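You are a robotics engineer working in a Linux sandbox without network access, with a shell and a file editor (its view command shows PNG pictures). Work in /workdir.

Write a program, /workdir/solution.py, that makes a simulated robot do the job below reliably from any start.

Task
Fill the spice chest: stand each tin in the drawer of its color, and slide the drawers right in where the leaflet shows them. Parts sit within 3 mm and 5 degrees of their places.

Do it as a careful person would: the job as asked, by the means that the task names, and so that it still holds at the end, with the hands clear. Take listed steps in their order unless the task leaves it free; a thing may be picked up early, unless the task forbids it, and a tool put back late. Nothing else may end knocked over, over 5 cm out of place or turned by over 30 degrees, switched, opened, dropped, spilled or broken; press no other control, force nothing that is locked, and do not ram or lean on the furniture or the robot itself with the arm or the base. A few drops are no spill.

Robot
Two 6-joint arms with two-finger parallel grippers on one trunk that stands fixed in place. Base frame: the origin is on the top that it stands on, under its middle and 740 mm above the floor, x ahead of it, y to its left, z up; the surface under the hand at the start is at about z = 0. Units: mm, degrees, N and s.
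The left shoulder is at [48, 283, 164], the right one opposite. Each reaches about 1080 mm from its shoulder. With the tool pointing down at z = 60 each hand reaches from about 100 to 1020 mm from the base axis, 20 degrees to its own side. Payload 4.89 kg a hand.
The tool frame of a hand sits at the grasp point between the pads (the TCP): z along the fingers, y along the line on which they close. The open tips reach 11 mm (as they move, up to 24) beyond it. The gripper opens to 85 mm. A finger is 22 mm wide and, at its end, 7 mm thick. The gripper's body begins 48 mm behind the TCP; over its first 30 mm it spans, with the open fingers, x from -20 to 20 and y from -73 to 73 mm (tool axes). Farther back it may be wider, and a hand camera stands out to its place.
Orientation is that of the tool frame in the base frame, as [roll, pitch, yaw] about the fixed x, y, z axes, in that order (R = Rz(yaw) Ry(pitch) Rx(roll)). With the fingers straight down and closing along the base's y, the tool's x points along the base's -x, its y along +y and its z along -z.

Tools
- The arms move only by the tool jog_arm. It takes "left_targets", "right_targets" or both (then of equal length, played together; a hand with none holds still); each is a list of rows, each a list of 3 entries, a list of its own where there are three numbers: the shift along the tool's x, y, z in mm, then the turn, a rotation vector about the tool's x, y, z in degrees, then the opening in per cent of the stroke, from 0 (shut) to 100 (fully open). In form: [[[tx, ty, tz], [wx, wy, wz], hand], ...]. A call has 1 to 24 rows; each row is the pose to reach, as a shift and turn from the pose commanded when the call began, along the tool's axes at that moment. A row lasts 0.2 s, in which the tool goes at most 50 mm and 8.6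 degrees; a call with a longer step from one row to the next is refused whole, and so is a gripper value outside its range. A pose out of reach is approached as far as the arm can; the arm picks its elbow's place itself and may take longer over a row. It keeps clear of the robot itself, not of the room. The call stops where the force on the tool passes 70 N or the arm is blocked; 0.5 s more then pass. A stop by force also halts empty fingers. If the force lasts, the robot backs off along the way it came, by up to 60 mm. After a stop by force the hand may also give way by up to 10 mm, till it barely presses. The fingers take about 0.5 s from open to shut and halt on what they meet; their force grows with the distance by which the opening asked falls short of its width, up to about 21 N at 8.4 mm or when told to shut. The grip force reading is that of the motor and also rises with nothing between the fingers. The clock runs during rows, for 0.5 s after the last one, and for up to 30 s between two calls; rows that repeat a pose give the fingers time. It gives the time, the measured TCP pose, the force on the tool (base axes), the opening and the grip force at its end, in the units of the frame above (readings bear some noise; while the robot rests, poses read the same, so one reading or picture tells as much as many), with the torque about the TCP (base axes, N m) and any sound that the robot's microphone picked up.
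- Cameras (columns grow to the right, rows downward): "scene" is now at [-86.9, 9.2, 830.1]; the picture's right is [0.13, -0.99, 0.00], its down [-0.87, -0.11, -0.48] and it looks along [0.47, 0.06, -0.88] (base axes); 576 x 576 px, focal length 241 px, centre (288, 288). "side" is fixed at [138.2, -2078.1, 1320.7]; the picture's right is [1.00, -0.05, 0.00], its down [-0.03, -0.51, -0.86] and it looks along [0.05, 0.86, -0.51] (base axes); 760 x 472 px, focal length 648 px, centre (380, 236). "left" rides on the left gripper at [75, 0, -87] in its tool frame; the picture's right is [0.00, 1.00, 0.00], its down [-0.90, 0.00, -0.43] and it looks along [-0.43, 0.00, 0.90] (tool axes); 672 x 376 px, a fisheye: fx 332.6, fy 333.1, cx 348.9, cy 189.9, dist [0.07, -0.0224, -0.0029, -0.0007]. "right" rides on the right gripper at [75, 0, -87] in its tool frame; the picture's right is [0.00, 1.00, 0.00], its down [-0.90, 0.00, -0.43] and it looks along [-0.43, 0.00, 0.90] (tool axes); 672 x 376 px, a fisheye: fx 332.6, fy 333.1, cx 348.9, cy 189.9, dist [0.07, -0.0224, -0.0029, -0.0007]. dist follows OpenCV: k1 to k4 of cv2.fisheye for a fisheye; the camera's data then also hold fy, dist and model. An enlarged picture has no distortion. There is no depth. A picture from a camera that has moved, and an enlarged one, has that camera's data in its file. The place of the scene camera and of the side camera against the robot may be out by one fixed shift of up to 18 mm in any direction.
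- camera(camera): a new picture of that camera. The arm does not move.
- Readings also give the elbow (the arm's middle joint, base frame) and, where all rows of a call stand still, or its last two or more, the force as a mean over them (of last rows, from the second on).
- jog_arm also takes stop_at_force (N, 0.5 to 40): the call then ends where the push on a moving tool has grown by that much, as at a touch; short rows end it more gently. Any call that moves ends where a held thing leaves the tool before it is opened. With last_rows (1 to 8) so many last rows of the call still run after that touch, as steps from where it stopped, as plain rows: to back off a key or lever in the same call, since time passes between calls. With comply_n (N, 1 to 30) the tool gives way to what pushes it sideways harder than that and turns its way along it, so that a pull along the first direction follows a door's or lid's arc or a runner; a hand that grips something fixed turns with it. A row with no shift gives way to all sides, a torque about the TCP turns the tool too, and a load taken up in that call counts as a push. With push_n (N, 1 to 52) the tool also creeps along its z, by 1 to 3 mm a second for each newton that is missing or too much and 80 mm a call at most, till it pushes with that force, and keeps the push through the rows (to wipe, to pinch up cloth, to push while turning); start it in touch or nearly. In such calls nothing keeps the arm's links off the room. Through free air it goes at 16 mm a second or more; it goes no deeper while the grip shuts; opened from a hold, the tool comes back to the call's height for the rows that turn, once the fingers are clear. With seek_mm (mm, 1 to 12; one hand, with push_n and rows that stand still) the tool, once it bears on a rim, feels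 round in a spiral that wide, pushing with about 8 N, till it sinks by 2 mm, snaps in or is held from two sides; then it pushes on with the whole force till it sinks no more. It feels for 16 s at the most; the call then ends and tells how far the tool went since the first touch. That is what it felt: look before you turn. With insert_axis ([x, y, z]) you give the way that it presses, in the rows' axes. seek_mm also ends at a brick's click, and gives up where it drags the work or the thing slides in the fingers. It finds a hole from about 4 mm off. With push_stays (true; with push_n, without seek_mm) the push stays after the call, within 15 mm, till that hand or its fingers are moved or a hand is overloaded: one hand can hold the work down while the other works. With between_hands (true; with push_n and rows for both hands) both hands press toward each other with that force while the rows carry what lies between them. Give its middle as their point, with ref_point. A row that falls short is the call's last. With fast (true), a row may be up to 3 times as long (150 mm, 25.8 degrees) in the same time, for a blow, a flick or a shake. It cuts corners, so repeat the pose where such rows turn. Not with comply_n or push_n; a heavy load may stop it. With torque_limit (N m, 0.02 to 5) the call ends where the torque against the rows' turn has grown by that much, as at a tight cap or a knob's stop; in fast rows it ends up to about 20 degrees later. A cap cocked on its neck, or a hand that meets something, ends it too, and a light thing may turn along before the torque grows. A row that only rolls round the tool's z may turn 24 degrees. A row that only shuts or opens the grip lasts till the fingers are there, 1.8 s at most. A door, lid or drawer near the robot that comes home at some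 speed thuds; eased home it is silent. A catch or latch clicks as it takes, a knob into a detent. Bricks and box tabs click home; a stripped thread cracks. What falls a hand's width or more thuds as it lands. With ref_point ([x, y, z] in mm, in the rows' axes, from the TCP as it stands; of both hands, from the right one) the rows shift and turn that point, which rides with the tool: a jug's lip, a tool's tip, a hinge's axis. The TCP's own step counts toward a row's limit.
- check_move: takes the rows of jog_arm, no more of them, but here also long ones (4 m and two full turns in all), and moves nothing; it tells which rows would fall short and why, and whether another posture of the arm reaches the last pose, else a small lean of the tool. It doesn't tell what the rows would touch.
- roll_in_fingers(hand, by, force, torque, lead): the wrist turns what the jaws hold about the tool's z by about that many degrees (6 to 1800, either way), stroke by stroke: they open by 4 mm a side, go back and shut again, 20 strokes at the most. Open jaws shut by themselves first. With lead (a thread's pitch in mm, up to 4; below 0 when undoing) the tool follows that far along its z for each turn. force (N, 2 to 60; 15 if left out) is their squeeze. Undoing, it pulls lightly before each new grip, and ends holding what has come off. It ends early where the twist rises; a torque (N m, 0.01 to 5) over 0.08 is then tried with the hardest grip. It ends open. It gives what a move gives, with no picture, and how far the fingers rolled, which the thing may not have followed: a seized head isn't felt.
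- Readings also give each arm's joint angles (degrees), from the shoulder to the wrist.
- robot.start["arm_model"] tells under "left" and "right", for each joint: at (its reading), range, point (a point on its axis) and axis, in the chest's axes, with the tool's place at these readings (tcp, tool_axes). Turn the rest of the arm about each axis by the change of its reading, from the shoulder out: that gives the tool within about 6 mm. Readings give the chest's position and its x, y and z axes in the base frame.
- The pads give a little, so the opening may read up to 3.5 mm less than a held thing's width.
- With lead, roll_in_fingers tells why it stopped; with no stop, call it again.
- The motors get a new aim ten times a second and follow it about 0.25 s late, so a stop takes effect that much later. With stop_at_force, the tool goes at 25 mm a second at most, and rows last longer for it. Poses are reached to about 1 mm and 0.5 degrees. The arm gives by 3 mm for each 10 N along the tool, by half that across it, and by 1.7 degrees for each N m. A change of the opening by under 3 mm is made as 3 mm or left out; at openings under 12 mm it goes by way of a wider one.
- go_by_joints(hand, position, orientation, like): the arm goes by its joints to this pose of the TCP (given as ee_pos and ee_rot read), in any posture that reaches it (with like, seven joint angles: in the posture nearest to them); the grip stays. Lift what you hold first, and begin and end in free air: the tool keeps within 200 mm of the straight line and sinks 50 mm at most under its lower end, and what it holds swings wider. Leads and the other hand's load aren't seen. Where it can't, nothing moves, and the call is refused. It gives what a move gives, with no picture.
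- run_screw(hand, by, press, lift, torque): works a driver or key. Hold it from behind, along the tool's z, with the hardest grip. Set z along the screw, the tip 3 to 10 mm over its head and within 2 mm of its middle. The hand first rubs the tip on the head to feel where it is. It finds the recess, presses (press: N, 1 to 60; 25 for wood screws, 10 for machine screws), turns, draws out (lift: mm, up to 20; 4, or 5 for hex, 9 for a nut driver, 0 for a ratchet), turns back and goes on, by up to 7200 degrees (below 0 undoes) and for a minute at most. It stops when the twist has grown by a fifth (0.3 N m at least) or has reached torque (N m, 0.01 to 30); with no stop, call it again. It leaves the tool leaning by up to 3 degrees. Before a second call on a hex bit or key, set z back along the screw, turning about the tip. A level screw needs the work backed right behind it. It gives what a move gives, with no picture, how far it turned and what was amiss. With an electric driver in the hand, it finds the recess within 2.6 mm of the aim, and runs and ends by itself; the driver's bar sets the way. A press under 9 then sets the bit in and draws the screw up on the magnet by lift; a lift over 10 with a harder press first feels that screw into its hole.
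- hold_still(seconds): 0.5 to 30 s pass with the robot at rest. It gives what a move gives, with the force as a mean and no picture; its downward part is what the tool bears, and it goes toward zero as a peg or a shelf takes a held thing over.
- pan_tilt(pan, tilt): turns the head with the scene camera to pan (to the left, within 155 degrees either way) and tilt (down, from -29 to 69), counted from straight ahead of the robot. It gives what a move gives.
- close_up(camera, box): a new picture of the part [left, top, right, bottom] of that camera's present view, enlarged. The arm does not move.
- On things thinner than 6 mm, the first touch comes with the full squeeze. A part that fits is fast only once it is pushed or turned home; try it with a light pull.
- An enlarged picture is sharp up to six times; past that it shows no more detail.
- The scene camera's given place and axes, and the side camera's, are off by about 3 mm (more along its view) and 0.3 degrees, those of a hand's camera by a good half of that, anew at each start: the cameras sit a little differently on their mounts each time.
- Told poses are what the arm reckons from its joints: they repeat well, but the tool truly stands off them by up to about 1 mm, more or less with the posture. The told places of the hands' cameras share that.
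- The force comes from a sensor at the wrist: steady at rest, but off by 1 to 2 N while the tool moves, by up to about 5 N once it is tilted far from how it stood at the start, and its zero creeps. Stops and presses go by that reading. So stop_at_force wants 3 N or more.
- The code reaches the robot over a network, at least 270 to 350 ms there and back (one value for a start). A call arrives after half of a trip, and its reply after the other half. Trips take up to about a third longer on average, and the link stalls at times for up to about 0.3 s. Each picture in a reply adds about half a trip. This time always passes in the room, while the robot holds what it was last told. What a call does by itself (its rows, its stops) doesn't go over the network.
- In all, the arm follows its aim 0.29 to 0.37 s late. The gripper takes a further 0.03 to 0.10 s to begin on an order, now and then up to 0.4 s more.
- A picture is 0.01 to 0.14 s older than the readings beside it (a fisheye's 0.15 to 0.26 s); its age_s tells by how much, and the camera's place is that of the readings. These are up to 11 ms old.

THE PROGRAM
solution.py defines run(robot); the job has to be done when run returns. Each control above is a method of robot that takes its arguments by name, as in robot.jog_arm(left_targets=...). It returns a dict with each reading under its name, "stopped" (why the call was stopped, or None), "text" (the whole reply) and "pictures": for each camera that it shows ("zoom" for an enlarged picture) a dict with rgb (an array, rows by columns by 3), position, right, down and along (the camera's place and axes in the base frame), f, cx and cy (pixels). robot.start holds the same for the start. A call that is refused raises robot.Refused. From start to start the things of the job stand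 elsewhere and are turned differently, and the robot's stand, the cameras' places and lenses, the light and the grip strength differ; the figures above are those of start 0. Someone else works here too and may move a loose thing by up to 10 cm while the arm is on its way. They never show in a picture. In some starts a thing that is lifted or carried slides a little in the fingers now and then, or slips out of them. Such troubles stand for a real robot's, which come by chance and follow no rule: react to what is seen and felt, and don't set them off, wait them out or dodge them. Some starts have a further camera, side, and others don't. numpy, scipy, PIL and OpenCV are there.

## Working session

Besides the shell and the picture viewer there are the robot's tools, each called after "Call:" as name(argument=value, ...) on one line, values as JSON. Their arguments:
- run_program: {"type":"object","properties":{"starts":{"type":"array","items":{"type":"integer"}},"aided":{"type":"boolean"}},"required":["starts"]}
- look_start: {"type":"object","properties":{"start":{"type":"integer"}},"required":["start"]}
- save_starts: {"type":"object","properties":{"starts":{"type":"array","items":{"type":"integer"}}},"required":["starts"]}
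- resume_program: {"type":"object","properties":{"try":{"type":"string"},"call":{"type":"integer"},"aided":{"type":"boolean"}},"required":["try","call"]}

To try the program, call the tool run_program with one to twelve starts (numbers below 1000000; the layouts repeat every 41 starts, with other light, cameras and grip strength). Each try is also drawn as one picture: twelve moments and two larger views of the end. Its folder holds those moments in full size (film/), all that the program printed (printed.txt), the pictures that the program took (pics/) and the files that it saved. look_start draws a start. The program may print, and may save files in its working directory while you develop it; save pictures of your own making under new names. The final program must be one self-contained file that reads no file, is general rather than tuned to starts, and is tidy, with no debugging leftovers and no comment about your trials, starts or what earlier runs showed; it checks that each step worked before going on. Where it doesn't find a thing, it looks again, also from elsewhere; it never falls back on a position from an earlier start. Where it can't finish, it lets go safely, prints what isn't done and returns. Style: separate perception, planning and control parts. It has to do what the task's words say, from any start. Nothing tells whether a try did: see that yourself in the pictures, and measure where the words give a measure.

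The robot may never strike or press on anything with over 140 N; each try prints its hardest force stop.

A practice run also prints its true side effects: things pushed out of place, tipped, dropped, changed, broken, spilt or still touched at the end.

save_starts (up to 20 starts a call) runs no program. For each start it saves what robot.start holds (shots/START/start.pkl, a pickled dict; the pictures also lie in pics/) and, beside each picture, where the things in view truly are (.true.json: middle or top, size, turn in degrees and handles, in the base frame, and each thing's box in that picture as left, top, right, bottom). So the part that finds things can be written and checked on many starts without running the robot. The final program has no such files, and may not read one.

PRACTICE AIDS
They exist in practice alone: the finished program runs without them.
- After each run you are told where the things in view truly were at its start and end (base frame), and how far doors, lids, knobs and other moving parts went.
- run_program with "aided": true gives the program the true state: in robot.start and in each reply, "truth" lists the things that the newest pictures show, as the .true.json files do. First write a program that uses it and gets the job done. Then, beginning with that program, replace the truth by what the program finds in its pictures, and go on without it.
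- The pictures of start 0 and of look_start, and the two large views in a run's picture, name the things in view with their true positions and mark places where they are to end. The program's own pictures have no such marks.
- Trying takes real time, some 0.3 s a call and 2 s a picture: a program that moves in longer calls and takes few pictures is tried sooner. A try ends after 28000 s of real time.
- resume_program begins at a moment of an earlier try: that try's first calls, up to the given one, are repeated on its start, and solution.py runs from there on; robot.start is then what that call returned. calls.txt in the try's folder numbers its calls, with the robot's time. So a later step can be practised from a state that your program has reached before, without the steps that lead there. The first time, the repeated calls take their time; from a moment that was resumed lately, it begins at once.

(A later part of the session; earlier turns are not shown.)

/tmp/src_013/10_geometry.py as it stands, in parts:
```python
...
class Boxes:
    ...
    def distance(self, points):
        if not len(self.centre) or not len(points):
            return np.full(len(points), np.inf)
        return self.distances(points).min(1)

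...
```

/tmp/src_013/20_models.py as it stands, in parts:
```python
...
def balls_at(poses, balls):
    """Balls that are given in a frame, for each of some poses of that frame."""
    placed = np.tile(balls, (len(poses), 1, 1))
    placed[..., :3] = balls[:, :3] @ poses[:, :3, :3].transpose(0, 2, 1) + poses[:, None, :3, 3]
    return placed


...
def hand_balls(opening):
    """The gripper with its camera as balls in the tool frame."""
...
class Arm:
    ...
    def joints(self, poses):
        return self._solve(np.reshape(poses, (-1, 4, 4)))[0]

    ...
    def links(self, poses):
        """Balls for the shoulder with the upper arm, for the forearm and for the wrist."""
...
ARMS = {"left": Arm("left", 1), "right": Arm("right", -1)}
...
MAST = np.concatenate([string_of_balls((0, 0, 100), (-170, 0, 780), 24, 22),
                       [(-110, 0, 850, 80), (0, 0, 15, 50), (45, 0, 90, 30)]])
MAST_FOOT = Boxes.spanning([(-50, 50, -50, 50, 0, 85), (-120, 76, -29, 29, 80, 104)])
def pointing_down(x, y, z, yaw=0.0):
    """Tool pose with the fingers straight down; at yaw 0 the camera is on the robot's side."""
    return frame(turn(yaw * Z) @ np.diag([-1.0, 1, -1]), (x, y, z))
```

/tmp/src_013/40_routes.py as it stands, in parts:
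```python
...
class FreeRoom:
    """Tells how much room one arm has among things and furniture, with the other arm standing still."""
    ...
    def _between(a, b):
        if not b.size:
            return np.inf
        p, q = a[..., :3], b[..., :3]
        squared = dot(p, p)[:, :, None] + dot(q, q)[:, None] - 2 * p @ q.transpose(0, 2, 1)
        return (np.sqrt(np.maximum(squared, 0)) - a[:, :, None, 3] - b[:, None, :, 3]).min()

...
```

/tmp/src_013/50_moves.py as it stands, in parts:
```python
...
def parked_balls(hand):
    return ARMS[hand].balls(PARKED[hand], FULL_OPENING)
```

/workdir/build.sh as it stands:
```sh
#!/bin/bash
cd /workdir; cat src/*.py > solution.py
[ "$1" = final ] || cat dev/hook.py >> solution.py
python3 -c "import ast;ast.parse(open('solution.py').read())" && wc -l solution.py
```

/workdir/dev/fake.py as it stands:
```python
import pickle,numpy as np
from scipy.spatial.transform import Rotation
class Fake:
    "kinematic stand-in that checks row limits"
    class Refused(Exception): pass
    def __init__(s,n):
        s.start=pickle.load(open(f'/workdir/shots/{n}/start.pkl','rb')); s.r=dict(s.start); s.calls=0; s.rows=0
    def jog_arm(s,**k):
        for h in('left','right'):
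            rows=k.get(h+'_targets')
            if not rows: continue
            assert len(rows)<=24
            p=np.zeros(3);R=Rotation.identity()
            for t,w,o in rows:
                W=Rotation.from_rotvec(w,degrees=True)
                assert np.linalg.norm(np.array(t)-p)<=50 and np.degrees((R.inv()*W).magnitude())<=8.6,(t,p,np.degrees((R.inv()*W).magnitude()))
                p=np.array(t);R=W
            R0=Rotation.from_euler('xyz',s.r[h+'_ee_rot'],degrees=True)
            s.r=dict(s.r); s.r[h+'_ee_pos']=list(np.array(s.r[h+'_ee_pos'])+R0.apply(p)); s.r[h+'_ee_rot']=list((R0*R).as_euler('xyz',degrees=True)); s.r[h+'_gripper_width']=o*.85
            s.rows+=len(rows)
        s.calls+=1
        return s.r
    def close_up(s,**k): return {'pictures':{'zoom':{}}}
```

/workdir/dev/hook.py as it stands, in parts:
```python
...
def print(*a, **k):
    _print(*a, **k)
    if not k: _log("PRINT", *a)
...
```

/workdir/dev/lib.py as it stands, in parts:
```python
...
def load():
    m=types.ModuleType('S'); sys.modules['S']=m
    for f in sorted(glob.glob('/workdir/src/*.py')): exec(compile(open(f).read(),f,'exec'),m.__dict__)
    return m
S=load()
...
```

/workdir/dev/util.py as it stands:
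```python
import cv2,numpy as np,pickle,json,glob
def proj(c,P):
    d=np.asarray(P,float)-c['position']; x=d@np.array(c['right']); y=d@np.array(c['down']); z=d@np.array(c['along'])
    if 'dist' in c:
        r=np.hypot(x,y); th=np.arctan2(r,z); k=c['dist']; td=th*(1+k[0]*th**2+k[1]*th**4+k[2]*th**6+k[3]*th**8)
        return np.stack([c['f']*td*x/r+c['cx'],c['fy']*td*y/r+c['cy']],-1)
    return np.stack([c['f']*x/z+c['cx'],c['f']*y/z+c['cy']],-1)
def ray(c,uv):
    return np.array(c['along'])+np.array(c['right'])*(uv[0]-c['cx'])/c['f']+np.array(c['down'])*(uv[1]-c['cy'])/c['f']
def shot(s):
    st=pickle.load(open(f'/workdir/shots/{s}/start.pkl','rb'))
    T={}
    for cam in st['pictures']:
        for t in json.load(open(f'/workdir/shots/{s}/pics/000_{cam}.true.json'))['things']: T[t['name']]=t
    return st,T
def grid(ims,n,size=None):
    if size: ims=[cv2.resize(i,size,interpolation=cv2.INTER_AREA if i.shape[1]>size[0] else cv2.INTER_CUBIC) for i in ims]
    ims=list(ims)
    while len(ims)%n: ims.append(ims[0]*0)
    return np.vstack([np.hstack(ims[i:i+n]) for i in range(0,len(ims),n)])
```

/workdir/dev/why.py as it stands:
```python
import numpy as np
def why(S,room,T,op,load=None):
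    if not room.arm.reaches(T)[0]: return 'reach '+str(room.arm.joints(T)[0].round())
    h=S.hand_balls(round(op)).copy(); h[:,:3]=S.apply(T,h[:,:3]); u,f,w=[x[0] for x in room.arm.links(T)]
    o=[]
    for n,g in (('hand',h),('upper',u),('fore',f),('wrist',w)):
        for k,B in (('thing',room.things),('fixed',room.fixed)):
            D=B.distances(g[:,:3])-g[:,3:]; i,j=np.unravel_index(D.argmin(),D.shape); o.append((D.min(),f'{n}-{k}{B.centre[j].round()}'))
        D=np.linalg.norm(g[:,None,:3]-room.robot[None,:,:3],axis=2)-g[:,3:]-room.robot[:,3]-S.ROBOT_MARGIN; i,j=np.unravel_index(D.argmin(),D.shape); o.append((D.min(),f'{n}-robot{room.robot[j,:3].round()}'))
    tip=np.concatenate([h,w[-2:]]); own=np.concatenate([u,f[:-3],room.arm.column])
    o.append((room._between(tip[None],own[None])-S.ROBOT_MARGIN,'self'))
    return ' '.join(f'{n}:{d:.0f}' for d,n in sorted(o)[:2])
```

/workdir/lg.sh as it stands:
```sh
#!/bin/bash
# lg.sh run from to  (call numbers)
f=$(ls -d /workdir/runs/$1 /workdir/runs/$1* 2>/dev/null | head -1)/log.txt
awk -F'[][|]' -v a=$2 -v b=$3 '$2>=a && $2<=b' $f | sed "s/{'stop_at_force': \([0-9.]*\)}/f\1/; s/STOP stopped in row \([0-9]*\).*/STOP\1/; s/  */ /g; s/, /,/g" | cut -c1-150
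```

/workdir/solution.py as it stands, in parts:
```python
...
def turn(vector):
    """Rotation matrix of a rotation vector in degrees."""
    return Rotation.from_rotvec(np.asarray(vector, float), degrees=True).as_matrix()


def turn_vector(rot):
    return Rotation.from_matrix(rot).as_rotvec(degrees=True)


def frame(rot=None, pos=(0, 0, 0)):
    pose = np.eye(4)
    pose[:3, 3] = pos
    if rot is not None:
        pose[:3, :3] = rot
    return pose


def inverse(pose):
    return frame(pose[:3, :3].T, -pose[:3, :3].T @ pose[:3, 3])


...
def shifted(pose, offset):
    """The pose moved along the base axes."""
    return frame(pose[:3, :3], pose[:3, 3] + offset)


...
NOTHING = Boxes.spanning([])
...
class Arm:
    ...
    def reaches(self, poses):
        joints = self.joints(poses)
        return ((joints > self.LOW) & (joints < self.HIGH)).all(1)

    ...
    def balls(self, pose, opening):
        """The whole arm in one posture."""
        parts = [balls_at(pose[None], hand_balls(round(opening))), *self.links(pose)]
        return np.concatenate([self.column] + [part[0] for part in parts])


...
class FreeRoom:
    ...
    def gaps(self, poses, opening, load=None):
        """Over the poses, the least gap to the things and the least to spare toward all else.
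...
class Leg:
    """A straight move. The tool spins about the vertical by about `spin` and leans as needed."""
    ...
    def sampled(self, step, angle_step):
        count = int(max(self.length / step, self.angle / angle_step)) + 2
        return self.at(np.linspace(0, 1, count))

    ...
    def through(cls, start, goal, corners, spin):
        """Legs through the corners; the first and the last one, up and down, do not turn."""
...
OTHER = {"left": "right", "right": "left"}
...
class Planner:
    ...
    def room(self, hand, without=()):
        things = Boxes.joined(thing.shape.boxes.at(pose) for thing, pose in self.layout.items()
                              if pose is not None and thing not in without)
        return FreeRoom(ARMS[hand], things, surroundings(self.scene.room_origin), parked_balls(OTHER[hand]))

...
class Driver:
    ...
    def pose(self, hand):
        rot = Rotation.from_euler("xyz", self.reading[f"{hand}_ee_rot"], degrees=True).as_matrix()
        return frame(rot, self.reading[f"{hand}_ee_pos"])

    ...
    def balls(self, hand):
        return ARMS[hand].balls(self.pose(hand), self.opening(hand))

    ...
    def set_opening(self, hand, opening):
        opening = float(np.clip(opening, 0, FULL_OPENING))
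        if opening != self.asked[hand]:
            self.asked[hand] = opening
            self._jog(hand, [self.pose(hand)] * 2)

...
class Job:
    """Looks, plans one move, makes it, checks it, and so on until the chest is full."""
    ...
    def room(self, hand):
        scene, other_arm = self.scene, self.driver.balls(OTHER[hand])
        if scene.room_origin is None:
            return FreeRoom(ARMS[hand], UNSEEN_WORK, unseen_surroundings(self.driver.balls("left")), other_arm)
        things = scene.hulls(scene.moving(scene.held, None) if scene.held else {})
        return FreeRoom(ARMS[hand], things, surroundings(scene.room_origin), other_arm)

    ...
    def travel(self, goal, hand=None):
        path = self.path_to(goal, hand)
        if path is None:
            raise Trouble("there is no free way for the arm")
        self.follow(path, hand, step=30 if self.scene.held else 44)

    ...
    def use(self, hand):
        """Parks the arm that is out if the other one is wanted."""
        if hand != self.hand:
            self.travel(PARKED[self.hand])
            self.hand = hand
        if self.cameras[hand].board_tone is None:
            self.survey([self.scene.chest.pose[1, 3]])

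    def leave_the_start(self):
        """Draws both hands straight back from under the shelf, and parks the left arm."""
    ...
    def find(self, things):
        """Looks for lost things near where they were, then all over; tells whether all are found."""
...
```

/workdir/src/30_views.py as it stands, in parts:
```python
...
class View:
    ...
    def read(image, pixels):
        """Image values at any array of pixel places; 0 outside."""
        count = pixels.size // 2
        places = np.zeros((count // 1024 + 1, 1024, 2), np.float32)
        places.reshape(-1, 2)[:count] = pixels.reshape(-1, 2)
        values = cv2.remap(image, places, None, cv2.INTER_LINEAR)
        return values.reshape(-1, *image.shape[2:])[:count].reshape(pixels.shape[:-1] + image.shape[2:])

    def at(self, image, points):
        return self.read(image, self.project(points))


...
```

```bash
cd /workdir && ./lg.sh 014_start8 160 225 | grep -v "jog"; python3 dev/rep.py 014_start8 33 34 35n 6
```

```text
[160|346] LOOK #33 0.2s held=None
[160|346] blue tin q0.82 [299.0,257.0,36.0] d [1.0,0.0,-0.0] 1.3 err [-0.4,0.8,-0.0] yaw 0.4 tilt 0.0/0
[166|362] LOOK #34 0.8s held=blue tin
[166|362] blue drawer q0.89 [258.0,-233.0,43.0] d [1.0,0.0,0.0] 0.1 err [-0.2,0.2,-0.5] yaw 0.1 tilt 0.0/0
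[166|362] green drawer LOST q0.29 [159.0,2.0,35.0] err [68.9,15.3,6.4] yaw 12.2 tilt 15.0/0
[166|362] blue tin q0.84 [245.0,-209.0,129.0] d [0.3,-0.6,-0.3] 0.6 err [-0.1,0.5,0.1] yaw -0.2 tilt 0.2/0
[169|369] LOOK #35 0.8s held=blue tin
[169|369] green drawer LOST q-1.00 [159.0,2.0,35.0] err [68.9,15.3,6.4] yaw 12.2 tilt 15.0/0
[169|369] blue tin q0.86 [262.0,-241.0,68.0] d [0.1,-0.0,0.0] 0.2 err [-0.2,0.5,0.2] yaw 0.2 tilt 0.1/1
[174|379] LOOK #36 0.6s held=None
[174|379] blue drawer q0.93 [258.0,-232.0,43.0] d [0.1,0.3,0.0] 0.0 err [-0.1,0.5,-0.5] yaw 0.1 tilt 0.0/0
[174|379] green drawer LOST q-1.00 [159.0,2.0,35.0] err [68.9,15.3,6.4] yaw 12.2 tilt 15.0/0
[174|379] blue tin q0.80 [261.0,-241.0,40.0] d [-0.8,0.2,-0.5] 0.1 err [0.1,0.9,0.0] yaw 0.1 tilt 0.0/0
[174|379] MOVE blue drawer right -> chest w49.8 c0 lean 0
[177|387] LOOK #37 0.5s held=None
[177|387] chest q0.84 [410.0,101.0,107.0] d [0.0,0.2,0.0] 0.3 err [0.8,0.5,0.0] yaw 0.3 tilt 0.0/0
[177|387] green drawer LOST q-1.00 [159.0,2.0,35.0] err [68.9,15.3,6.4] yaw 12.2 tilt 15.0/0
[180|393] LOOK #38 0.1s held=None
[180|393] blue drawer q0.96 [258.0,-233.0,43.0] d [0.1,-0.9,0.0] 0.0 err [0.0,-0.4,-0.5] yaw 0.1 tilt 0.0/0
[180|393] green drawer LOST q-1.00 [159.0,2.0,35.0] err [68.9,15.3,6.4] yaw 12.2 tilt 15.0/0
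[180|393] blue tin q0.82 [261.0,-242.0,40.0] d [-0.2,-0.6,0.0] 0.0 err [-0.1,0.4,0.0] yaw 0.1 tilt 0.0/0
[186|407] LOOK #39 0.1s held=blue drawer
[186|407] chest q0.78 [410.0,100.0,107.0] d [0.4,-0.1,-0.0] 0.2 err [1.2,0.4,0.0] yaw 0.5 tilt 0.0/0
[186|407] blue drawer q0.97 [319.0,36.0,139.0] d [-0.1,0.0,0.2] 0.4 err [0.2,0.4,0.4] yaw 0.2 tilt 0.4/0
[186|407] green drawer LOST q-1.00 [159.0,2.0,35.0] err [68.9,15.3,6.4] yaw 12.2 tilt 15.0/0
[189|413] LOOK #40 0.1s held=blue drawer
[189|413] blue drawer q0.96 [319.0,36.0,76.0] d [0.0,0.0,-0.0] 0.1 err [0.4,0.3,0.5] yaw -0.3 tilt 0.2/0
[189|413] green drawer LOST q-1.00 [159.0,2.0,35.0] err [68.9,15.3,6.4] yaw 12.2 tilt 15.0/0
[197|427] LOOK #41 0.3s held=None
[197|427] chest q0.85 [410.0,101.0,107.0] d [-0.5,0.2,0.0] 0.3 err [0.6,0.5,0.0] yaw 0.2 tilt 0.0/0
[197|427] blue drawer q0.93 [340.0,37.0,70.0] d [-0.4,-0.1,-0.0] 0.1 err [0.2,0.7,-0.6] yaw -0.3 tilt 0.3/0
[197|427] green drawer LOST q-1.00 [159.0,2.0,35.0] err [68.9,15.3,6.4] yaw 12.2 tilt 15.0/0
[197|427] blue tin q0.86 [350.0,36.0,68.0] d [1.2,-0.2,-0.0] 0.1 err [1.4,-0.2,-0.1] yaw 0.7 tilt 0.3/0
[197|427] MOVE push blue drawer right
[206|449] LOOK #42 0.6s held=None
[206|449] chest q0.85 [410.0,100.0,107.0] d [-0.1,-0.0,0.0] 0.1 err [0.6,0.5,0.0] yaw 0.3 tilt 0.0/0
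[206|449] blue drawer q0.95 [390.0,36.0,71.0] d [-0.4,-1.3,0.0] 0.4 err [-0.6,0.6,-0.5] yaw -0.2 tilt 0.0/0
[206|449] green drawer LOST q-1.00 [159.0,2.0,35.0] err [68.9,15.3,6.4] yaw 12.2 tilt 15.0/0
[210|455] LOOK #43 0.7s held=None
[210|455] green drawer q-1.00 [89.0,-12.0,29.0] d [-69.5,-14.5,-6.8] 19.4 err [-0.6,0.8,-0.5] yaw -0.3 tilt 0.0/0
[210|455] MOVE cream drawer right -> [109.0,199.0,0.0] w49.8 c0 lean 0
[213|462] LOOK #44 0.1s held=None
[213|462] cream drawer q0.88 [129.0,121.0,29.0] d [-0.0,0.1,0.0] 0.1 err [-0.4,0.8,-0.5] yaw -0.2 tilt 0.0/0
[219|476] LOOK #45 0.1s held=cream drawer
[219|476] cream drawer q0.88 [131.0,199.0,104.0] d [0.4,-0.0,0.4] 0.1 err [-0.4,-0.1,0.3] yaw -0.3 tilt 0.2/0
[222|481] LOOK #46 1.0s held=cream drawer
[222|481] cream drawer q0.85 [131.0,199.0,41.0] d [-0.0,-0.0,0.1] 0.0 err [0.1,0.0,0.8] yaw 0.2 tilt 0.4/0
```

```bash
cd /workdir && python3 - <<'E'
import glob,re
for r,calls in (('014_start1',(151,160,177)),('014_start13',(219,220,221))):
    L=open(f'runs/{r}/calls.txt').read().splitlines()
    for c in calls:
        for l in L:
            if re.match(rf'\s*{c}\b',l): print(l[:100],'...',l[-300:])
E
./lg.sh 014_start13 212 226; grep -n "PRINT\|MOVE" runs/014_start8/log.txt | tail -14; python3 dev/rep.py 014_start8 43 44; cp /tmp/o.png /tmp/o1.png;  python3 dev/rep.py 014_start10 6 7 8 11
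```

```text
151 334.4 s jog_arm ... 151 334.4 s jog_arm
160 351.9 s jog_arm ... 160 351.9 s jog_arm
177 395.5 s jog_arm ... 177 395.5 s jog_arm
219 480.6 s jog_arm ... 219 480.6 s jog_arm
220 483.4 s jog_arm ... 220 483.4 s jog_arm
221 485.4 s jog_arm ... 221 485.4 s jog_arm
[212|463] LOOK #40 0.7s held=None
[212|463] chest q0.86 [411.0,100.0,107.0] d [0.4,-0.2,0.0] 0.2 err [1.7,0.3,0.0] yaw 0.2 tilt 0.0/0
[212|463] blue drawer q0.98 [392.0,36.0,70.0] d [0.7,-0.9,0.0] 0.2 err [0.8,0.1,-0.5] yaw 0.3 tilt 0.0/0
[212|463] MOVE green tin right -> green drawer w38.0 c1 lean 0
[213|466] jog r 2 [345.5,36.5,157.2] err [0.1,0.2,-0.1] 0.1 op 56.1 F [0.0,0.0,0.2] 
[214|470] jog r 15 [224.8,383.5,130.1] err [-1.6,-0.3,-1.0] 0.1 op 56.1 F [0.7,-0.2,0.0] 
[215|470] LOOK #41 0.3s held=None
[215|470] green tin q0.86 [225.0,383.0,36.0] d [-1.3,-0.8,-0.0] 0.5 err [0.1,1.0,-0.0] yaw 0.9 tilt 0.0/0
[216|472] jog r 2 [225.9,382.9,121.2] err [0.8,-0.1,0.1] 0.1 op 56.1 F [-0.4,0.1,0.1] 
[217|476] jog r 17 [225.1,382.6,61.0] err [0.0,-0.4,-0.1] 0.1 op 56.1 F [0.5,0.0,0.5] f6 
[218|478] jog r 2 [225.0,382.6,61.2] err [-0.1,0.0,0.2] 0.1 op 38.1 F [0.4,-0.1,0.5] 
[219|481] jog r 6 [225.0,383.4,137.2] err [-0.1,0.4,0.1] 0.3 op 38.1 F [0.7,0.2,-1.1] 
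[220|483] SOUND heard: thud
[220|483] jog r 15 [223.0,163.1,147.8] err [1.4,151.8,-8.5] 33.1 op 0.0 F [0.2,0.1,-0.6] STOP9
[221|485] jog r 2 [223.0,163.3,147.8] err [0.0,0.2,0.0] 0.1 op 56.4 F [0.1,0.1,-0.4] 
[221|485] PRINT Green tin: the green tin slipped out of the fingers.
[222|487] jog r 2 [223.0,163.3,147.8] err [0.0,0.0,0.0] 0.0 op 85.2 F [0.4,0.0,-0.5] 
[223|492] jog r 22 [243.0,117.8,260.3] err [0.2,-0.6,0.3] 0.3 op 85.2 F [0.5,0.1,-0.5] 
[225|495] jog r 4 [242.2,209.1,259.6] err [-0.6,0.7,-0.4] 0.5 op 85.2 F [0.2,0.0,0.1] 
[226|495] LOOK #42 2.2s held=None
[226|495] green tin q-1.00 [224.0,225.0,36.0] d [1.2,61.4,-9.0] 12.5 err [1.0,0.9,0.0] yaw 0.6 tilt 0.0/0
[226|495] MOVE green tin right -> green drawer w38.0 c1 lean 0
154:[108|234] MOVE yellow tin right -> yellow drawer w38.0 c1 lean 0
178:[125|271] MOVE yellow drawer right -> chest w49.8 c0 lean 0
211:[148|316] MOVE push yellow drawer right
223:[157|338] MOVE blue tin right -> blue drawer w38.0 c1 lean 0
250:[174|379] MOVE blue drawer right -> chest w49.8 c0 lean 0
288:[197|427] MOVE push blue drawer right
305:[210|455] MOVE cream drawer right -> [109.0, 199.0, 0.0] w49.8 c0 lean 0
327:[227|490] PRINT No way was found to go on with the green drawer.
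328:[227|490] MOVE cream tin right -> cream drawer w38.0 c1 lean 0
352:[244|530] MOVE cream tin right -> cream drawer w38.0 c1 lean 0
375:[260|562] MOVE cream drawer right -> chest w49.8 c0 lean 0
408:[283|608] MOVE push cream drawer right
429:[293|631] PRINT No way was found to go on with the green drawer.
441:[296|637] PRINT Not done: green.
```

View /tmp/o1.png

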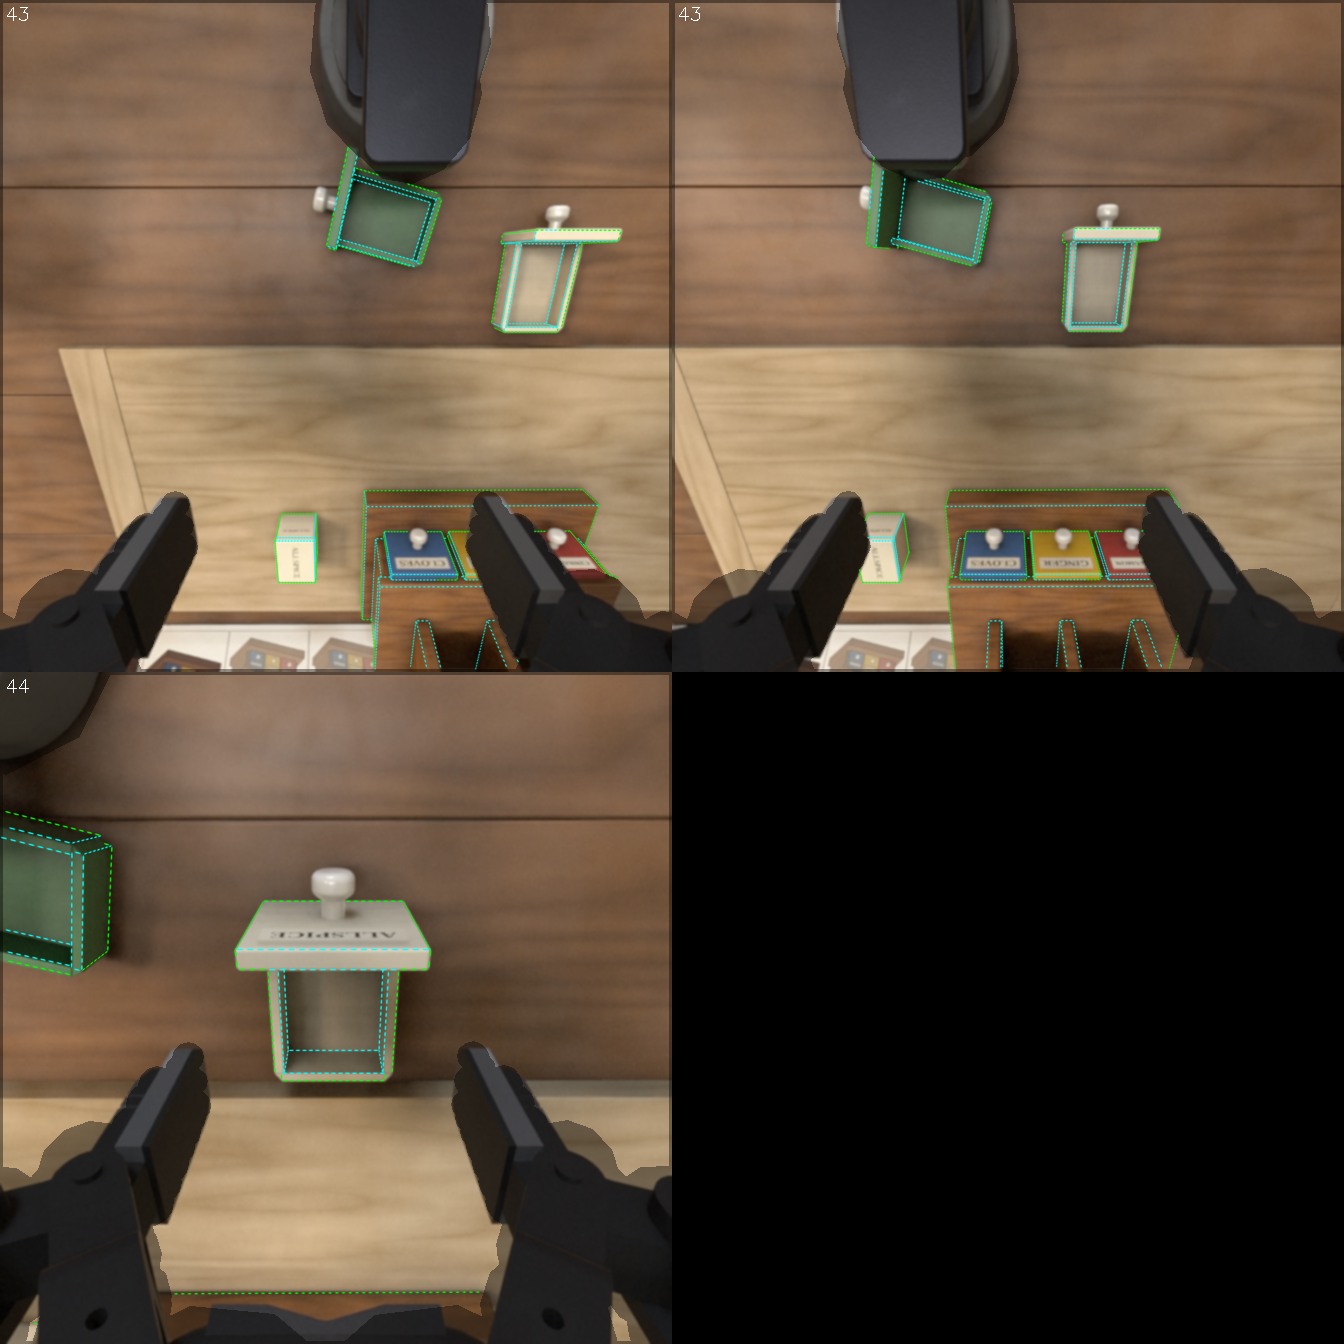

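```bash
cd /workdir && cat dev/sim.py; cat dev/d6.py; cat > /tmp/g.py <<'E'
import sys; sys.path.insert(0,'/workdir/dev')
from rep import *
A=S.ARMS['right']
for p in ((134.5,282,48.5),(145.9,282.6,26.7),(134.5,282,24)):
  for yaw in (0,180):
    T=S.pointing_down(*p,yaw)[None]
    up,fo,wr=A.links(T); hand=S.balls_at(T,S.hand_balls(68)); ot=S.parked_balls('left')[None]
    B=S.FreeRoom._between
    print(p,yaw,A.joints(T)[0].round(0),{n:(round(B(x,S.MAST[None]),1),round(B(x,ot),1)) for n,x in dict(up=up,fo=fo,wr=wr,hand=hand).items()})
E
python3 /tmp/g.py
```

```text
"offline run of the job: kinematic robot, perfect perception"
import sys,time; sys.path.insert(0,'/workdir/dev')
from lib import *
from fake import Fake
from why import why
def true_poses(n):
    T=truth_things(shot(n)[1]); o={}
    for k,(sh,p,t) in T.items():
        if t:
            c=S.apply(p,sh.middle)
            if t>80: R=p[:3,:3]@S.turn(90*S.X)
            else:
                b=T['board','board'][1]; d=c-b[:3,3]
                ax=-S.Y if 160-abs(d[0])<380-abs(d[1]) else -np.sign(d[1])*S.X
                R=S.turn(t*ax)@p[:3,:3]
            p=S.frame(R,c-R@sh.middle)
            B=S.BOARD.boxes.at(T['board','board'][1]); p=S.shifted(p,10*S.Z)
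            while min(B.distance(S.apply(p,sh.skin)).min(),S.apply(p,sh.skin)[:,2].min())>0: p=S.shifted(p,-.2*S.Z)
        o[k]=p
    return o
class SimJob(S.Job):
    def __init__(s,n,poses=None):
        s.fake=Fake(n); super().__init__(s.fake); s.T=poses or true_poses(n); s.log=[]; s.pics=0
        jog=s.fake.jog_arm; so=s.driver.set_opening; s.worst=99; s.want=0
        s.true_room=S.surroundings(s.T['chest','wood'][:3,3]*(1,1,0))
        def jog2(**k):
            r=jog(**k); r['stopped']=None
            for h in S.ARMS:
                if h+'_targets' in k and k[h+'_targets'][-1][2]==0: r[h+'_gripper_width']=s.want
            return r
        s.fake.jog_arm=jog2
    def view(s,box,masked=None):
        s.pics+=1; s.cameras[s.hand].board_tone=0
        return types.SimpleNamespace(tool=s.tool)
    def fetch(s,m):
        s.want=m.grasp.width; return super().fetch(m)
    def push_home(s,m):
        s.want=0; return super().push_home(m)
    def make(s,m):
        if isinstance(m,S.Push): s.log.append('P'+m.hand[0])
        else:
            k={None:'stage',s.scene.chest:'ins'}.get(m.anchor,'seat')
            odd=m.grasp.cost>1 or S.lean(m.target@m.grasp.tool)>1
            s.log.append(f"{k}:{m.thing.colour[0]}{m.thing.name.split()[1][0]}{m.hand[0].upper()}"+(f"(w{m.grasp.width:.0f},c{m.grasp.cost:.0f},l{S.lean(m.target@m.grasp.tool):.0f})" if odd else ''))
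        super().make(m)
    def go_all(s):
        sc=s.scene
        def update(views,focus=()):
            for th in sc.things:
                if th.pose is None: th.pose=s.T['board' if th is sc.board else 'chest' if th is sc.chest else th.name.split()[1],th.colour]
                th.lost=False
            sc.room_origin=s.T['chest','wood'][:3,3]*(1,1,0)
        sc.update=update; s.run()
if __name__=='__main__':
    S.MOVES_PER_COLOUR=9; S.OVERSHOOT=0; S.ROUNDS=1
    seen=set()
    def pr(*a):
        if (n,a) not in seen: seen.add((n,a)); print('  ',n,*a)
    S.print=pr
    for n in map(int,sys.argv[1:]):
        t0=time.time(); j=SimJob(n)
        try: j.go_all()
        except S.Trouble as e: print(n,'TROUBLE',e)
        print(n,'OK' if j.scene.chest.pose is not None and all(j.done(c) for c in S.LEAFLET) else 'FAIL',round(time.time()-t0),'s calls',j.fake.calls,'pics',j.pics,' '.join(x for x in j.log if x[0]!='P' and not(x[:3] in('ins','sea') and x[-1] in 'RL'))[:150],flush=True)
import sys; sys.path.insert(0,'/workdir/dev')
from sim import *
for a in sys.argv[1:]:
    n,kind=int(a[:-1]),a[-1]
    st,c,hand=pickle.load(open(f'/tmp/state{n}.pkl','rb')); sc=S.Scene()
    for t in sc.things: t.pose,t.lost=st[t.name],False
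    sc.room_origin=sc.chest.pose[:3,3]*(1,1,0); th=(sc.tins if kind=='t' else sc.drawers)[c]; P=S.Planner(sc,hand,margin=0); out=[]
    for g in S.GRASPS[th.shape]:
        T=th.pose@g.tool
        if S.lean(T)>S.STEEPEST_LEAN: continue
        for h in S.ARMS:
            r=P.room(h); op=min(g.width+7,85); ps=[S.slid(T,-b*S.Z) for b in (0,12,25,45,70)]; cl=[r.clearance(p,op) for p in ps]; k=int(np.argmin(cl))
            out.append((cl[k],f'{h[0]} w{g.width:.0f} c{g.cost} lean{S.lean(T):.0f} k{k} '+why(S,r,ps[k],op)+f' access {P.way_to_take(th,h,g) is not None}'))
    print(n,th.name)
    for x in sorted(out,key=lambda x:-x[0])[:6]: print('    ',x[1])
(134.5, 282, 48.5) 0 [ 73.  38.  84. 122.  90.  73.] {'up': (np.float64(88.1), np.float64(308.6)), 'fo': (np.float64(79.1), np.float64(229.6)), 'wr': (np.float64(164.7), np.float64(87.4)), 'hand': (np.float64(199.5), np.float64(32.0))}
(134.5, 282, 48.5) 180 [  73.   38.   84.  122.   90. -107.] {'up': (np.float64(88.1), np.float64(308.6)), 'fo': (np.float64(79.1), np.float64(229.6)), 'wr': (np.float64(164.7), np.float64(87.4)), 'hand': (np.float64(199.5), np.float64(32.0))}
(145.9, 282.6, 26.7) 0 [ 72.  40.  85. 124.  90.  72.] {'up': (np.float64(82.9), np.float64(305.9)), 'fo': (np.float64(73.9), np.float64(228.2)), 'wr': (np.float64(168.4), np.float64(79.7)), 'hand': (np.float64(203.1), np.float64(38.9))}
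(145.9, 282.6, 26.7) 180 [  72.   40.   85.  124.   90. -108.] {'up': (np.float64(82.9), np.float64(305.9)), 'fo': (np.float64(73.9), np.float64(228.2)), 'wr': (np.float64(168.4), np.float64(79.7)), 'hand': (np.float64(203.1), np.float64(38.9))}
(134.5, 282, 24) 0 [ 73.  40.  85. 125.  90.  73.] {'up': (np.float64(80.6), np.float64(305.9)), 'fo': (np.float64(71.6), np.float64(222.0)), 'wr': (np.float64(161.4), np.float64(73.8)), 'hand': (np.float64(198.1), np.float64(31.5))}
(134.5, 282, 24) 180 [  73.   40.   85.  125.   90. -107.] {'up': (np.float64(80.6), np.float64(305.9)), 'fo': (np.float64(71.6), np.float64(222.0)), 'wr': (np.float64(161.4), np.float64(73.8)), 'hand': (np.float64(198.1), np.float64(31.5))}
```

```bash
cd /workdir && cat > dev/probe.py <<'E'

def run(robot):
    job = Job(robot); job.leave_the_start(); job.find([])
    d = job.driver
    job.travel(pointing_down(200, 250, 200)); d.set_opening("right", 68)
    def check(hand, poses):
        back = inverse(d.pose(hand))
        rows = [[s[:3, 3].tolist(), turn_vector(s[:3, :3]).tolist(), 80.0] for s in back @ np.asarray(poses)]
        r = robot.check_move(**{f"{hand}_targets": rows})
        return r
    import time
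    for p in ((134.5, 282), (145.9, 282), (120, 282), (100, 0), (130, 0), (100, 100), (110, -282)):
        t = time.time()
        r = check("right", [pointing_down(*p, z) for z in (200, 100, 60, 24)])
        print(p, round(time.time() - t, 2), {k: v for k, v in r.items() if k not in ("pictures", "text")} if p[0] == 134.5 else "", r["text"][:600])
E
cat src/*.py dev/probe.py > solution.py
```

```text
(no output)
```

Call:
run_program(starts=[1], aided=true)

```text
start 1: the program ran to its end; ended at 34 s after 20 calls; force stops 0; side effects: none; picture: runs/015_start1/film.png
truly, at the start (base frame, mm): red spice drawer middle [200.0, -92.0, 43.0], turned -76.0 degrees; cinnamon tin middle [367.0, 371.0, 36.0], turned 158.0 degrees; yellow spice drawer middle [153.0, 312.0, 36.0], turned 42.0 degrees; ginger tin middle [369.0, -160.0, 36.0], turned -90.0 degrees; blue spice drawer middle [160.0, -254.0, 37.0], turned 151.0 degrees; cloves tin middle [351.0, 283.0, 36.0], turned 28.0 degrees; green spice drawer middle [149.0, 10.0, 35.0], turned -63.0 degrees; nutmeg tin middle [261.0, 360.0, 36.0], turned 136.0 degrees; cream spice drawer middle [239.0, 138.0, 43.0], turned -8.0 degrees; allspice tin middle [394.0, -100.0, 36.0], turned 81.0 degrees; spice chest leaflet middle [649.0, -182.0, 133.0], turned -89.0 degrees; spice chest middle [409.0, 100.0, 107.0], turned -90.0 degrees
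truly, at the end (base frame, mm): red spice drawer middle [200.0, -92.0, 43.0], turned -76.0 degrees; cinnamon tin middle [367.0, 371.0, 36.0], turned 158.0 degrees; yellow spice drawer middle [153.0, 312.0, 36.0], turned 42.0 degrees; ginger tin middle [369.0, -160.0, 36.0], turned -90.0 degrees; blue spice drawer middle [160.0, -254.0, 37.0], turned 151.0 degrees; cloves tin middle [351.0, 283.0, 36.0], turned 28.0 degrees; green spice drawer middle [149.0, 10.0, 35.0], turned -63.0 degrees; nutmeg tin middle [261.0, 360.0, 36.0], turned 136.0 degrees; cream spice drawer middle [239.0, 138.0, 43.0], turned -8.0 degrees; allspice tin middle [394.0, -100.0, 36.0], turned 81.0 degrees; birch pastry board middle [349.0, 100.0, 7.0], turned -90.0 degrees; spice chest middle [409.0, 100.0, 107.0], turned -90.0 degrees
'blue spice drawer', 'centre': [160.0, -254.0, 37.0], 'size': [57.0, 89.0, 57.0], 'yaw': 151.0, 'tilt': 23, 'foot_top_z': [-1.0, 75.0]}, {'name': 'cloves tin', 'centre': [351.0, 283.0, 36.0], 'size': [38.0, 54.0, 44.0], 'yaw': 28.0, 'tilt': 0, 'foot_top_z': [14.0, 58.0]}, {'name': 'green spice drawer', 'centre': [149.0, 10.0, 35.0], 'size': [57.0, 89.0, 57.0], 'yaw': -63.0, 'tilt': 15, 'foot_top_z': [-4.0, 74.0]}, {'name': 'nutmeg tin', 'centre': [261.0, 360.0, 36.0], 'size': [38.0, 54.0, 44.0], 'yaw': 136.0, 'tilt': 0, 'foot_top_z': [14.0, 58.0]}, {'name': 'cream spice drawer', 'centre': [239.0, 138.0, 43.0], 'size': [57.0, 89.0, 57.0], 'yaw': -8.0, 'tilt': 0, 'foot_top_z': [14.0, 71.0]}, {'name': 'allspice tin', 'centre': [394.0, -100.0, 36.0], 'size': [38.0, 54.0, 44.0], 'yaw': 81.0, 'tilt': 0, 'foot_top_z': [14.0, 58.0]}, {'name': 'birch pastry board', 'centre': [349.0, 100.0, 7.0], 'size': [760.0, 320.0, 14.0], 'yaw': -90.0, 'tilt': 0, 'foot_top_z': [0.0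, 14.0]}, {'name': 'spice chest', 'centre': [409.0, 100.0, 107.0], 'size': [224.0, 156.0, 186.0], 'yaw': -90.0, 'tilt': 0, 'foot_top_z': [14.0, 200.0]}]} right hand would fall short: row 4 (row 4: the arm would meet the robot's body; short by 26.0 mm and 0.0 degrees; no clear posture reaches the last pose from here; it does with the tool turned by [11.0, 11.0, 0.0] degrees about the base axes)
(145.9, 282) 0.17  right hand would fall short: row 4 (row 4: the arm would meet the robot's body; short by 15.0 mm and 0.0 degrees; no clear posture reaches the last pose from here; it does with the tool turned by [-11.0, 11.0, 0.0] degrees about the base axes)
(120, 282) 0.22  right hand would fall short: row 4 (row 4: the arm would meet the robot's body; short by 33.0 mm and 0.0 degrees; no clear posture reaches the last pose from here; it does with the tool turned by [21.0, 21.0, 0.0] degrees about the base axes)
(100, 0) 0.22  right hand would fall short: row 3, 4 (row 3: the arm would meet the robot's body; short by 5.0 mm and 0.0 degrees; no clear posture reaches the last pose from here; it does with the tool turned by [-11.0, 11.0, 0.0] degrees about the base axes)
(130, 0) 0.19  every row is in reach
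(100, 100) 0.18  every row is in reach
(110, -282) 0.26  right hand would fall short: row 1, 2, 3, 4 (row 1: the arm would meet the robot's body; short by 25.0 mm and 0.0 degrees; no clear posture reaches the last pose from here; it does with the tool turned by [-30.0, 0.0, 0.0] degrees about the base axes)
```

```bash
cd /workdir && cat > dev/probe.py <<'E'

def run(robot):
    import pickle, time
    job = Job(robot); job.leave_the_start(); job.find([])
    d = job.driver; rs = np.random.RandomState(1); out = []
    for hand in ("right", "left"):
        job.use(hand); arm = ARMS[hand]
        job.travel(pointing_down(280, 0, 330)); d.set_opening(hand, 68)
        other = d.balls(OTHER[hand]); room = FreeRoom(arm, NOTHING, NOTHING, other); here = d.pose(hand)
        t0 = time.time(); n = 0
        while n < 900 and time.time() - t0 < 400:
            p = np.array([rs.uniform(30, 230), rs.uniform(-520, 520) if rs.rand() < .7 else rs.uniform(-110, 110), rs.uniform(15, 70) if rs.rand() < .7 else rs.uniform(70, 160)])
            ln = 0 if rs.rand() < .25 else rs.uniform(0, 52)
            T = frame(turn(ln * (turn(rs.uniform(0, 360) * Z) @ X)) @ pointing_down(0, 0, 0, rs.uniform(0, 360))[:3, :3], p)
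            g = room.gaps(T, 68)[1]
            if not -45 < g < 5: continue
            A = shifted(T, np.array([rs.uniform(0, 90), rs.uniform(-50, 50), rs.uniform(0, 120)]))
            if room.gaps(A, 68)[1] < 25: continue
            j = arm.joints([here, A]); spin = arm.side * (np.diff(j[:, 5]) - np.diff(j[:, 0]))[0]
            a, b = here[:3, 3], A[:3, 3]
            path = Leg.through(here, A, np.array([a, a, (b[0] + 40, b[1], 250), b, b]), spin)
            ps = np.concatenate([leg.sampled(150, 60)[1:] for leg in path])
            if room.gaps(np.concatenate([leg.sampled(40, 20) for leg in path]), 68)[1] < 12: continue
            if not arm.reaches(Leg(A, T).sampled(10, 5)).all(): continue
            back = inverse(here)
            rows = [[s[:3, 3].tolist(), turn_vector(s[:3, :3]).tolist(), 80.0] for s in back @ np.concatenate([ps, T[None]])]
            try: r = robot.check_move(**{f"{hand}_targets": rows})["text"]
            except robot.Refused as e: r = "REFUSED " + str(e)
            out.append(dict(hand=hand, A=A, T=T, n=len(rows), text=r, other=d.pose(OTHER[hand]))); n += 1
        pickle.dump(out, open("probe.pkl", "wb")); print(hand, n, time.time() - t0)
E
cat src/*.py dev/probe.py > solution.py
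```

```text
(no output)
```

Call:
run_program(starts=[1])

```text
start 1: the program ran to its end; ended at 771 s after 1818 calls; force stops 0; side effects: none; picture: runs/016_start1/film.png
truly, at the start (base frame, mm): red spice drawer middle [200.0, -92.0, 43.0], turned -76.0 degrees; cinnamon tin middle [367.0, 371.0, 36.0], turned 158.0 degrees; yellow spice drawer middle [153.0, 312.0, 36.0], turned 42.0 degrees; ginger tin middle [369.0, -160.0, 36.0], turned -90.0 degrees; blue spice drawer middle [160.0, -254.0, 37.0], turned 151.0 degrees; cloves tin middle [351.0, 283.0, 36.0], turned 28.0 degrees; green spice drawer middle [149.0, 10.0, 35.0], turned -63.0 degrees; nutmeg tin middle [261.0, 360.0, 36.0], turned 136.0 degrees; cream spice drawer middle [239.0, 138.0, 43.0], turned -8.0 degrees; allspice tin middle [394.0, -100.0, 36.0], turned 81.0 degrees; spice chest leaflet middle [649.0, -182.0, 133.0], turned -89.0 degrees; spice chest middle [409.0, 100.0, 107.0], turned -90.0 degrees
truly, at the end (base frame, mm): red spice drawer middle [200.0, -92.0, 43.0], turned -76.0 degrees; cinnamon tin middle [367.0, 371.0, 36.0], turned 158.0 degrees; yellow spice drawer middle [153.0, 312.0, 36.0], turned 42.0 degrees; ginger tin middle [369.0, -160.0, 36.0], turned -90.0 degrees; blue spice drawer middle [160.0, -254.0, 37.0], turned 151.0 degrees; cloves tin middle [351.0, 283.0, 36.0], turned 28.0 degrees; green spice drawer middle [149.0, 10.0, 35.0], turned -63.0 degrees; nutmeg tin middle [261.0, 360.0, 36.0], turned 136.0 degrees; cream spice drawer middle [239.0, 138.0, 43.0], turned -8.0 degrees; allspice tin middle [394.0, -100.0, 36.0], turned 81.0 degrees; spice chest middle [409.0, 100.0, 107.0], turned -90.0 degrees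; birch pastry board middle [349.0, 100.0, 7.0], turned -90.0 degrees
right 900 205.91606044769287
left 900 202.52189540863037
```

```bash
cd /workdir && ./build.sh && cat > dev/pfit.py <<'E'
import sys,re,collections; sys.path.insert(0,'/workdir/dev')
from lib import *
D=pickle.load(open('/workdir/runs/016_start1/probe.pkl','rb'))
def parse(d):
    t=d['text']
    if 'every row is in reach' in t: return 'ok',d['T']
    m=re.search(r'fall short: row ([\d, ]+) \(row (\d+): (.*?); short by ([\d.]+) mm',t)
    if not m or int(m[2])!=d['n']: return 'skip',None
    leg=S.Leg(d['A'],d['T']); return m[3],leg.at(max(0,1-float(m[4])/leg.length))[0]
for d in D: d['kind'],d['B']=parse(d)
if __name__=='__main__':
    print(collections.Counter(d['kind'] for d in D))
    print([d['text'][:150] for d in D if d['kind']=='skip'][:4])
    G=collections.defaultdict(list)
    for d in D:
        if d['kind']=='skip': continue
        arm=S.ARMS[d['hand']]; o=S.ARMS[S.OTHER[d['hand']]]; T=d['B'][None]
        up,fo,wr=arm.links(T); hb=S.hand_balls(68); hand=S.balls_at(T,hb)
        oup,ofo,owr=o.links(d['other'][None])
        mine=dict(fingers=hand[:,hb[:,2]>-62],body=hand[:,(hb[:,2]<=-62)&(hb[:,2]>-130)&(np.abs(hb[:,0])<40)],cam=hand[:,hb[:,0]>=40],plug=hand[:,hb[:,0]<=-40],flange=hand[:,hb[:,2]<=-130],wr=wr,fo=fo,up=up)
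        obs=dict(mast=S.MAST[None,:22],mfoot=S.MAST[None,23:],ocol=o.column[None],osh=oup[:,:3],oup=oup[:,3:],col=arm.column[None],sh=up[:,:3],upp=up[:,3:],fore=fo[:,:-3])
        g={(a,b):S.FreeRoom._between(x,y) for a,x in mine.items() for b,y in obs.items() if not(a in('fo','up') and b in('col','sh','upp','fore')) and not(a=='wr' and b=='fore')}
        for a,x in mine.items(): g[a,'box']=(S.MAST_FOOT.distance(x[0,:,:3])-x[0,:,3]).min()
        k=min(g,key=g.get); G[k,d['kind']=='ok'].append(g[k])
    for (k,ok),v in sorted(G.items(),key=lambda x:(x[0][0][1],x[0][0][0],x[0][1])):
        if len(v)>3: print(k,'OK  ' if ok else 'edge',len(v),np.percentile(v,[0,10,50,90,100]).round(0))
E
python3 dev/pfit.py
```

```text
2236 solution.py
Counter({'ok': 1168, "the arm would meet the robot's body": 308, 'skip': 250, 'the arm would meet the other arm': 74})
['right hand would fall short: row 5, 6 (row 5: joint 6 at its end (1 is at the shoulder); short by 9.0 mm and 31.0 degrees; another posture of the arm ', 'right hand would fall short: row 5, 6 (row 5: joint 6 at its end (1 is at the shoulder); short by 6.0 mm and 28.0 degrees; no clear posture reaches th', 'right hand would fall short: row 5, 6 (row 5: joint 6 at its end (1 is at the shoulder); short by 7.0 mm and 43.0 degrees; no clear posture reaches th', 'right hand would fall short: row 4, 5, 6 (row 4: joint 6 at its end (1 is at the shoulder); short by 13.0 mm and 68.0 degrees; another posture of the ']
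('body', 'box') edge 9 [-20. -19. -12.  -2.   2.]
('body', 'box') OK   133 [-20. -13.  -1.  10.  14.]
('cam', 'box') OK   93 [-25. -10.   3.  12.  14.]
('fingers', 'box') edge 54 [-23. -20. -12.  -1.   4.]
('fingers', 'box') OK   417 [-25. -12.   1.  11.  15.]
('flange', 'box') OK   4 [-20. -12.   6.   8.   9.]
('plug', 'box') OK   40 [-22. -17.   1.  10.  15.]
('fingers', 'col') edge 15 [ 8. 11. 21. 38. 43.]
('body', 'mast') OK   4 [6. 6. 6. 9. 9.]
('cam', 'mast') edge 32 [-12. -11.  -7.  -5.  -2.]
('cam', 'mast') OK   49 [-8. -5.  4. 14. 16.]
('fingers', 'mast') edge 8 [-4. -4. -3. -1. -1.]
('fingers', 'mast') OK   15 [-5. -3.  7. 13. 15.]
('fo', 'mast') edge 7 [-0.  7. 18. 28. 29.]
('wr', 'mast') edge 32 [-20. -16.  -1.   9.  10.]
('wr', 'mast') OK   97 [-19. -10.   5.  16.  17.]
('body', 'mfoot') edge 4 [-28. -27. -22. -13. -10.]
('body', 'mfoot') OK   9 [-29. -27. -21.  -8.   1.]
('cam', 'mfoot') OK   74 [-32. -17.   1.  12.  17.]
('fingers', 'mfoot') edge 24 [-31. -30. -23. -13.  -5.]
('fingers', 'mfoot') OK   85 [-32. -25. -15.  10.  17.]
('plug', 'mfoot') OK   8 [-17. -15.  -5.   4.   8.]
('body', 'ocol') edge 20 [16. 18. 24. 34. 35.]
('body', 'ocol') OK   10 [17. 18. 25. 30. 31.]
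('cam', 'ocol') edge 27 [ 0.  7. 15. 29. 39.]
('cam', 'ocol') OK   25 [ 3. 11. 19. 28. 30.]
('fingers', 'ocol') edge 37 [ 7. 13. 20. 34. 43.]
('fingers', 'ocol') OK   20 [ 9. 16. 26. 30. 31.]
('flange', 'ocol') edge 4 [10. 11. 15. 30. 35.]
('plug', 'ocol') edge 12 [ 8. 13. 15. 26. 39.]
('plug', 'ocol') OK   13 [20. 20. 26. 30. 30.]
('wr', 'ocol') edge 7 [ 6.  7. 16. 21. 22.]
('wr', 'ocol') OK   4 [21. 21. 24. 27. 28.]
('cam', 'osh') edge 5 [ 8. 10. 20. 25. 27.]
('plug', 'osh') OK   5 [20. 22. 28. 30. 31.]
('body', 'sh') edge 8 [19. 23. 26. 27. 28.]
('body', 'sh') OK   4 [18. 19. 25. 29. 30.]
('cam', 'sh') edge 19 [-1.  5. 19. 23. 30.]
('cam', 'sh') OK   18 [10. 14. 24. 29. 30.]
('fingers', 'sh') edge 37 [ 7. 16. 23. 27. 28.]
('fingers', 'sh') OK   16 [ 5. 10. 22. 28. 30.]
```

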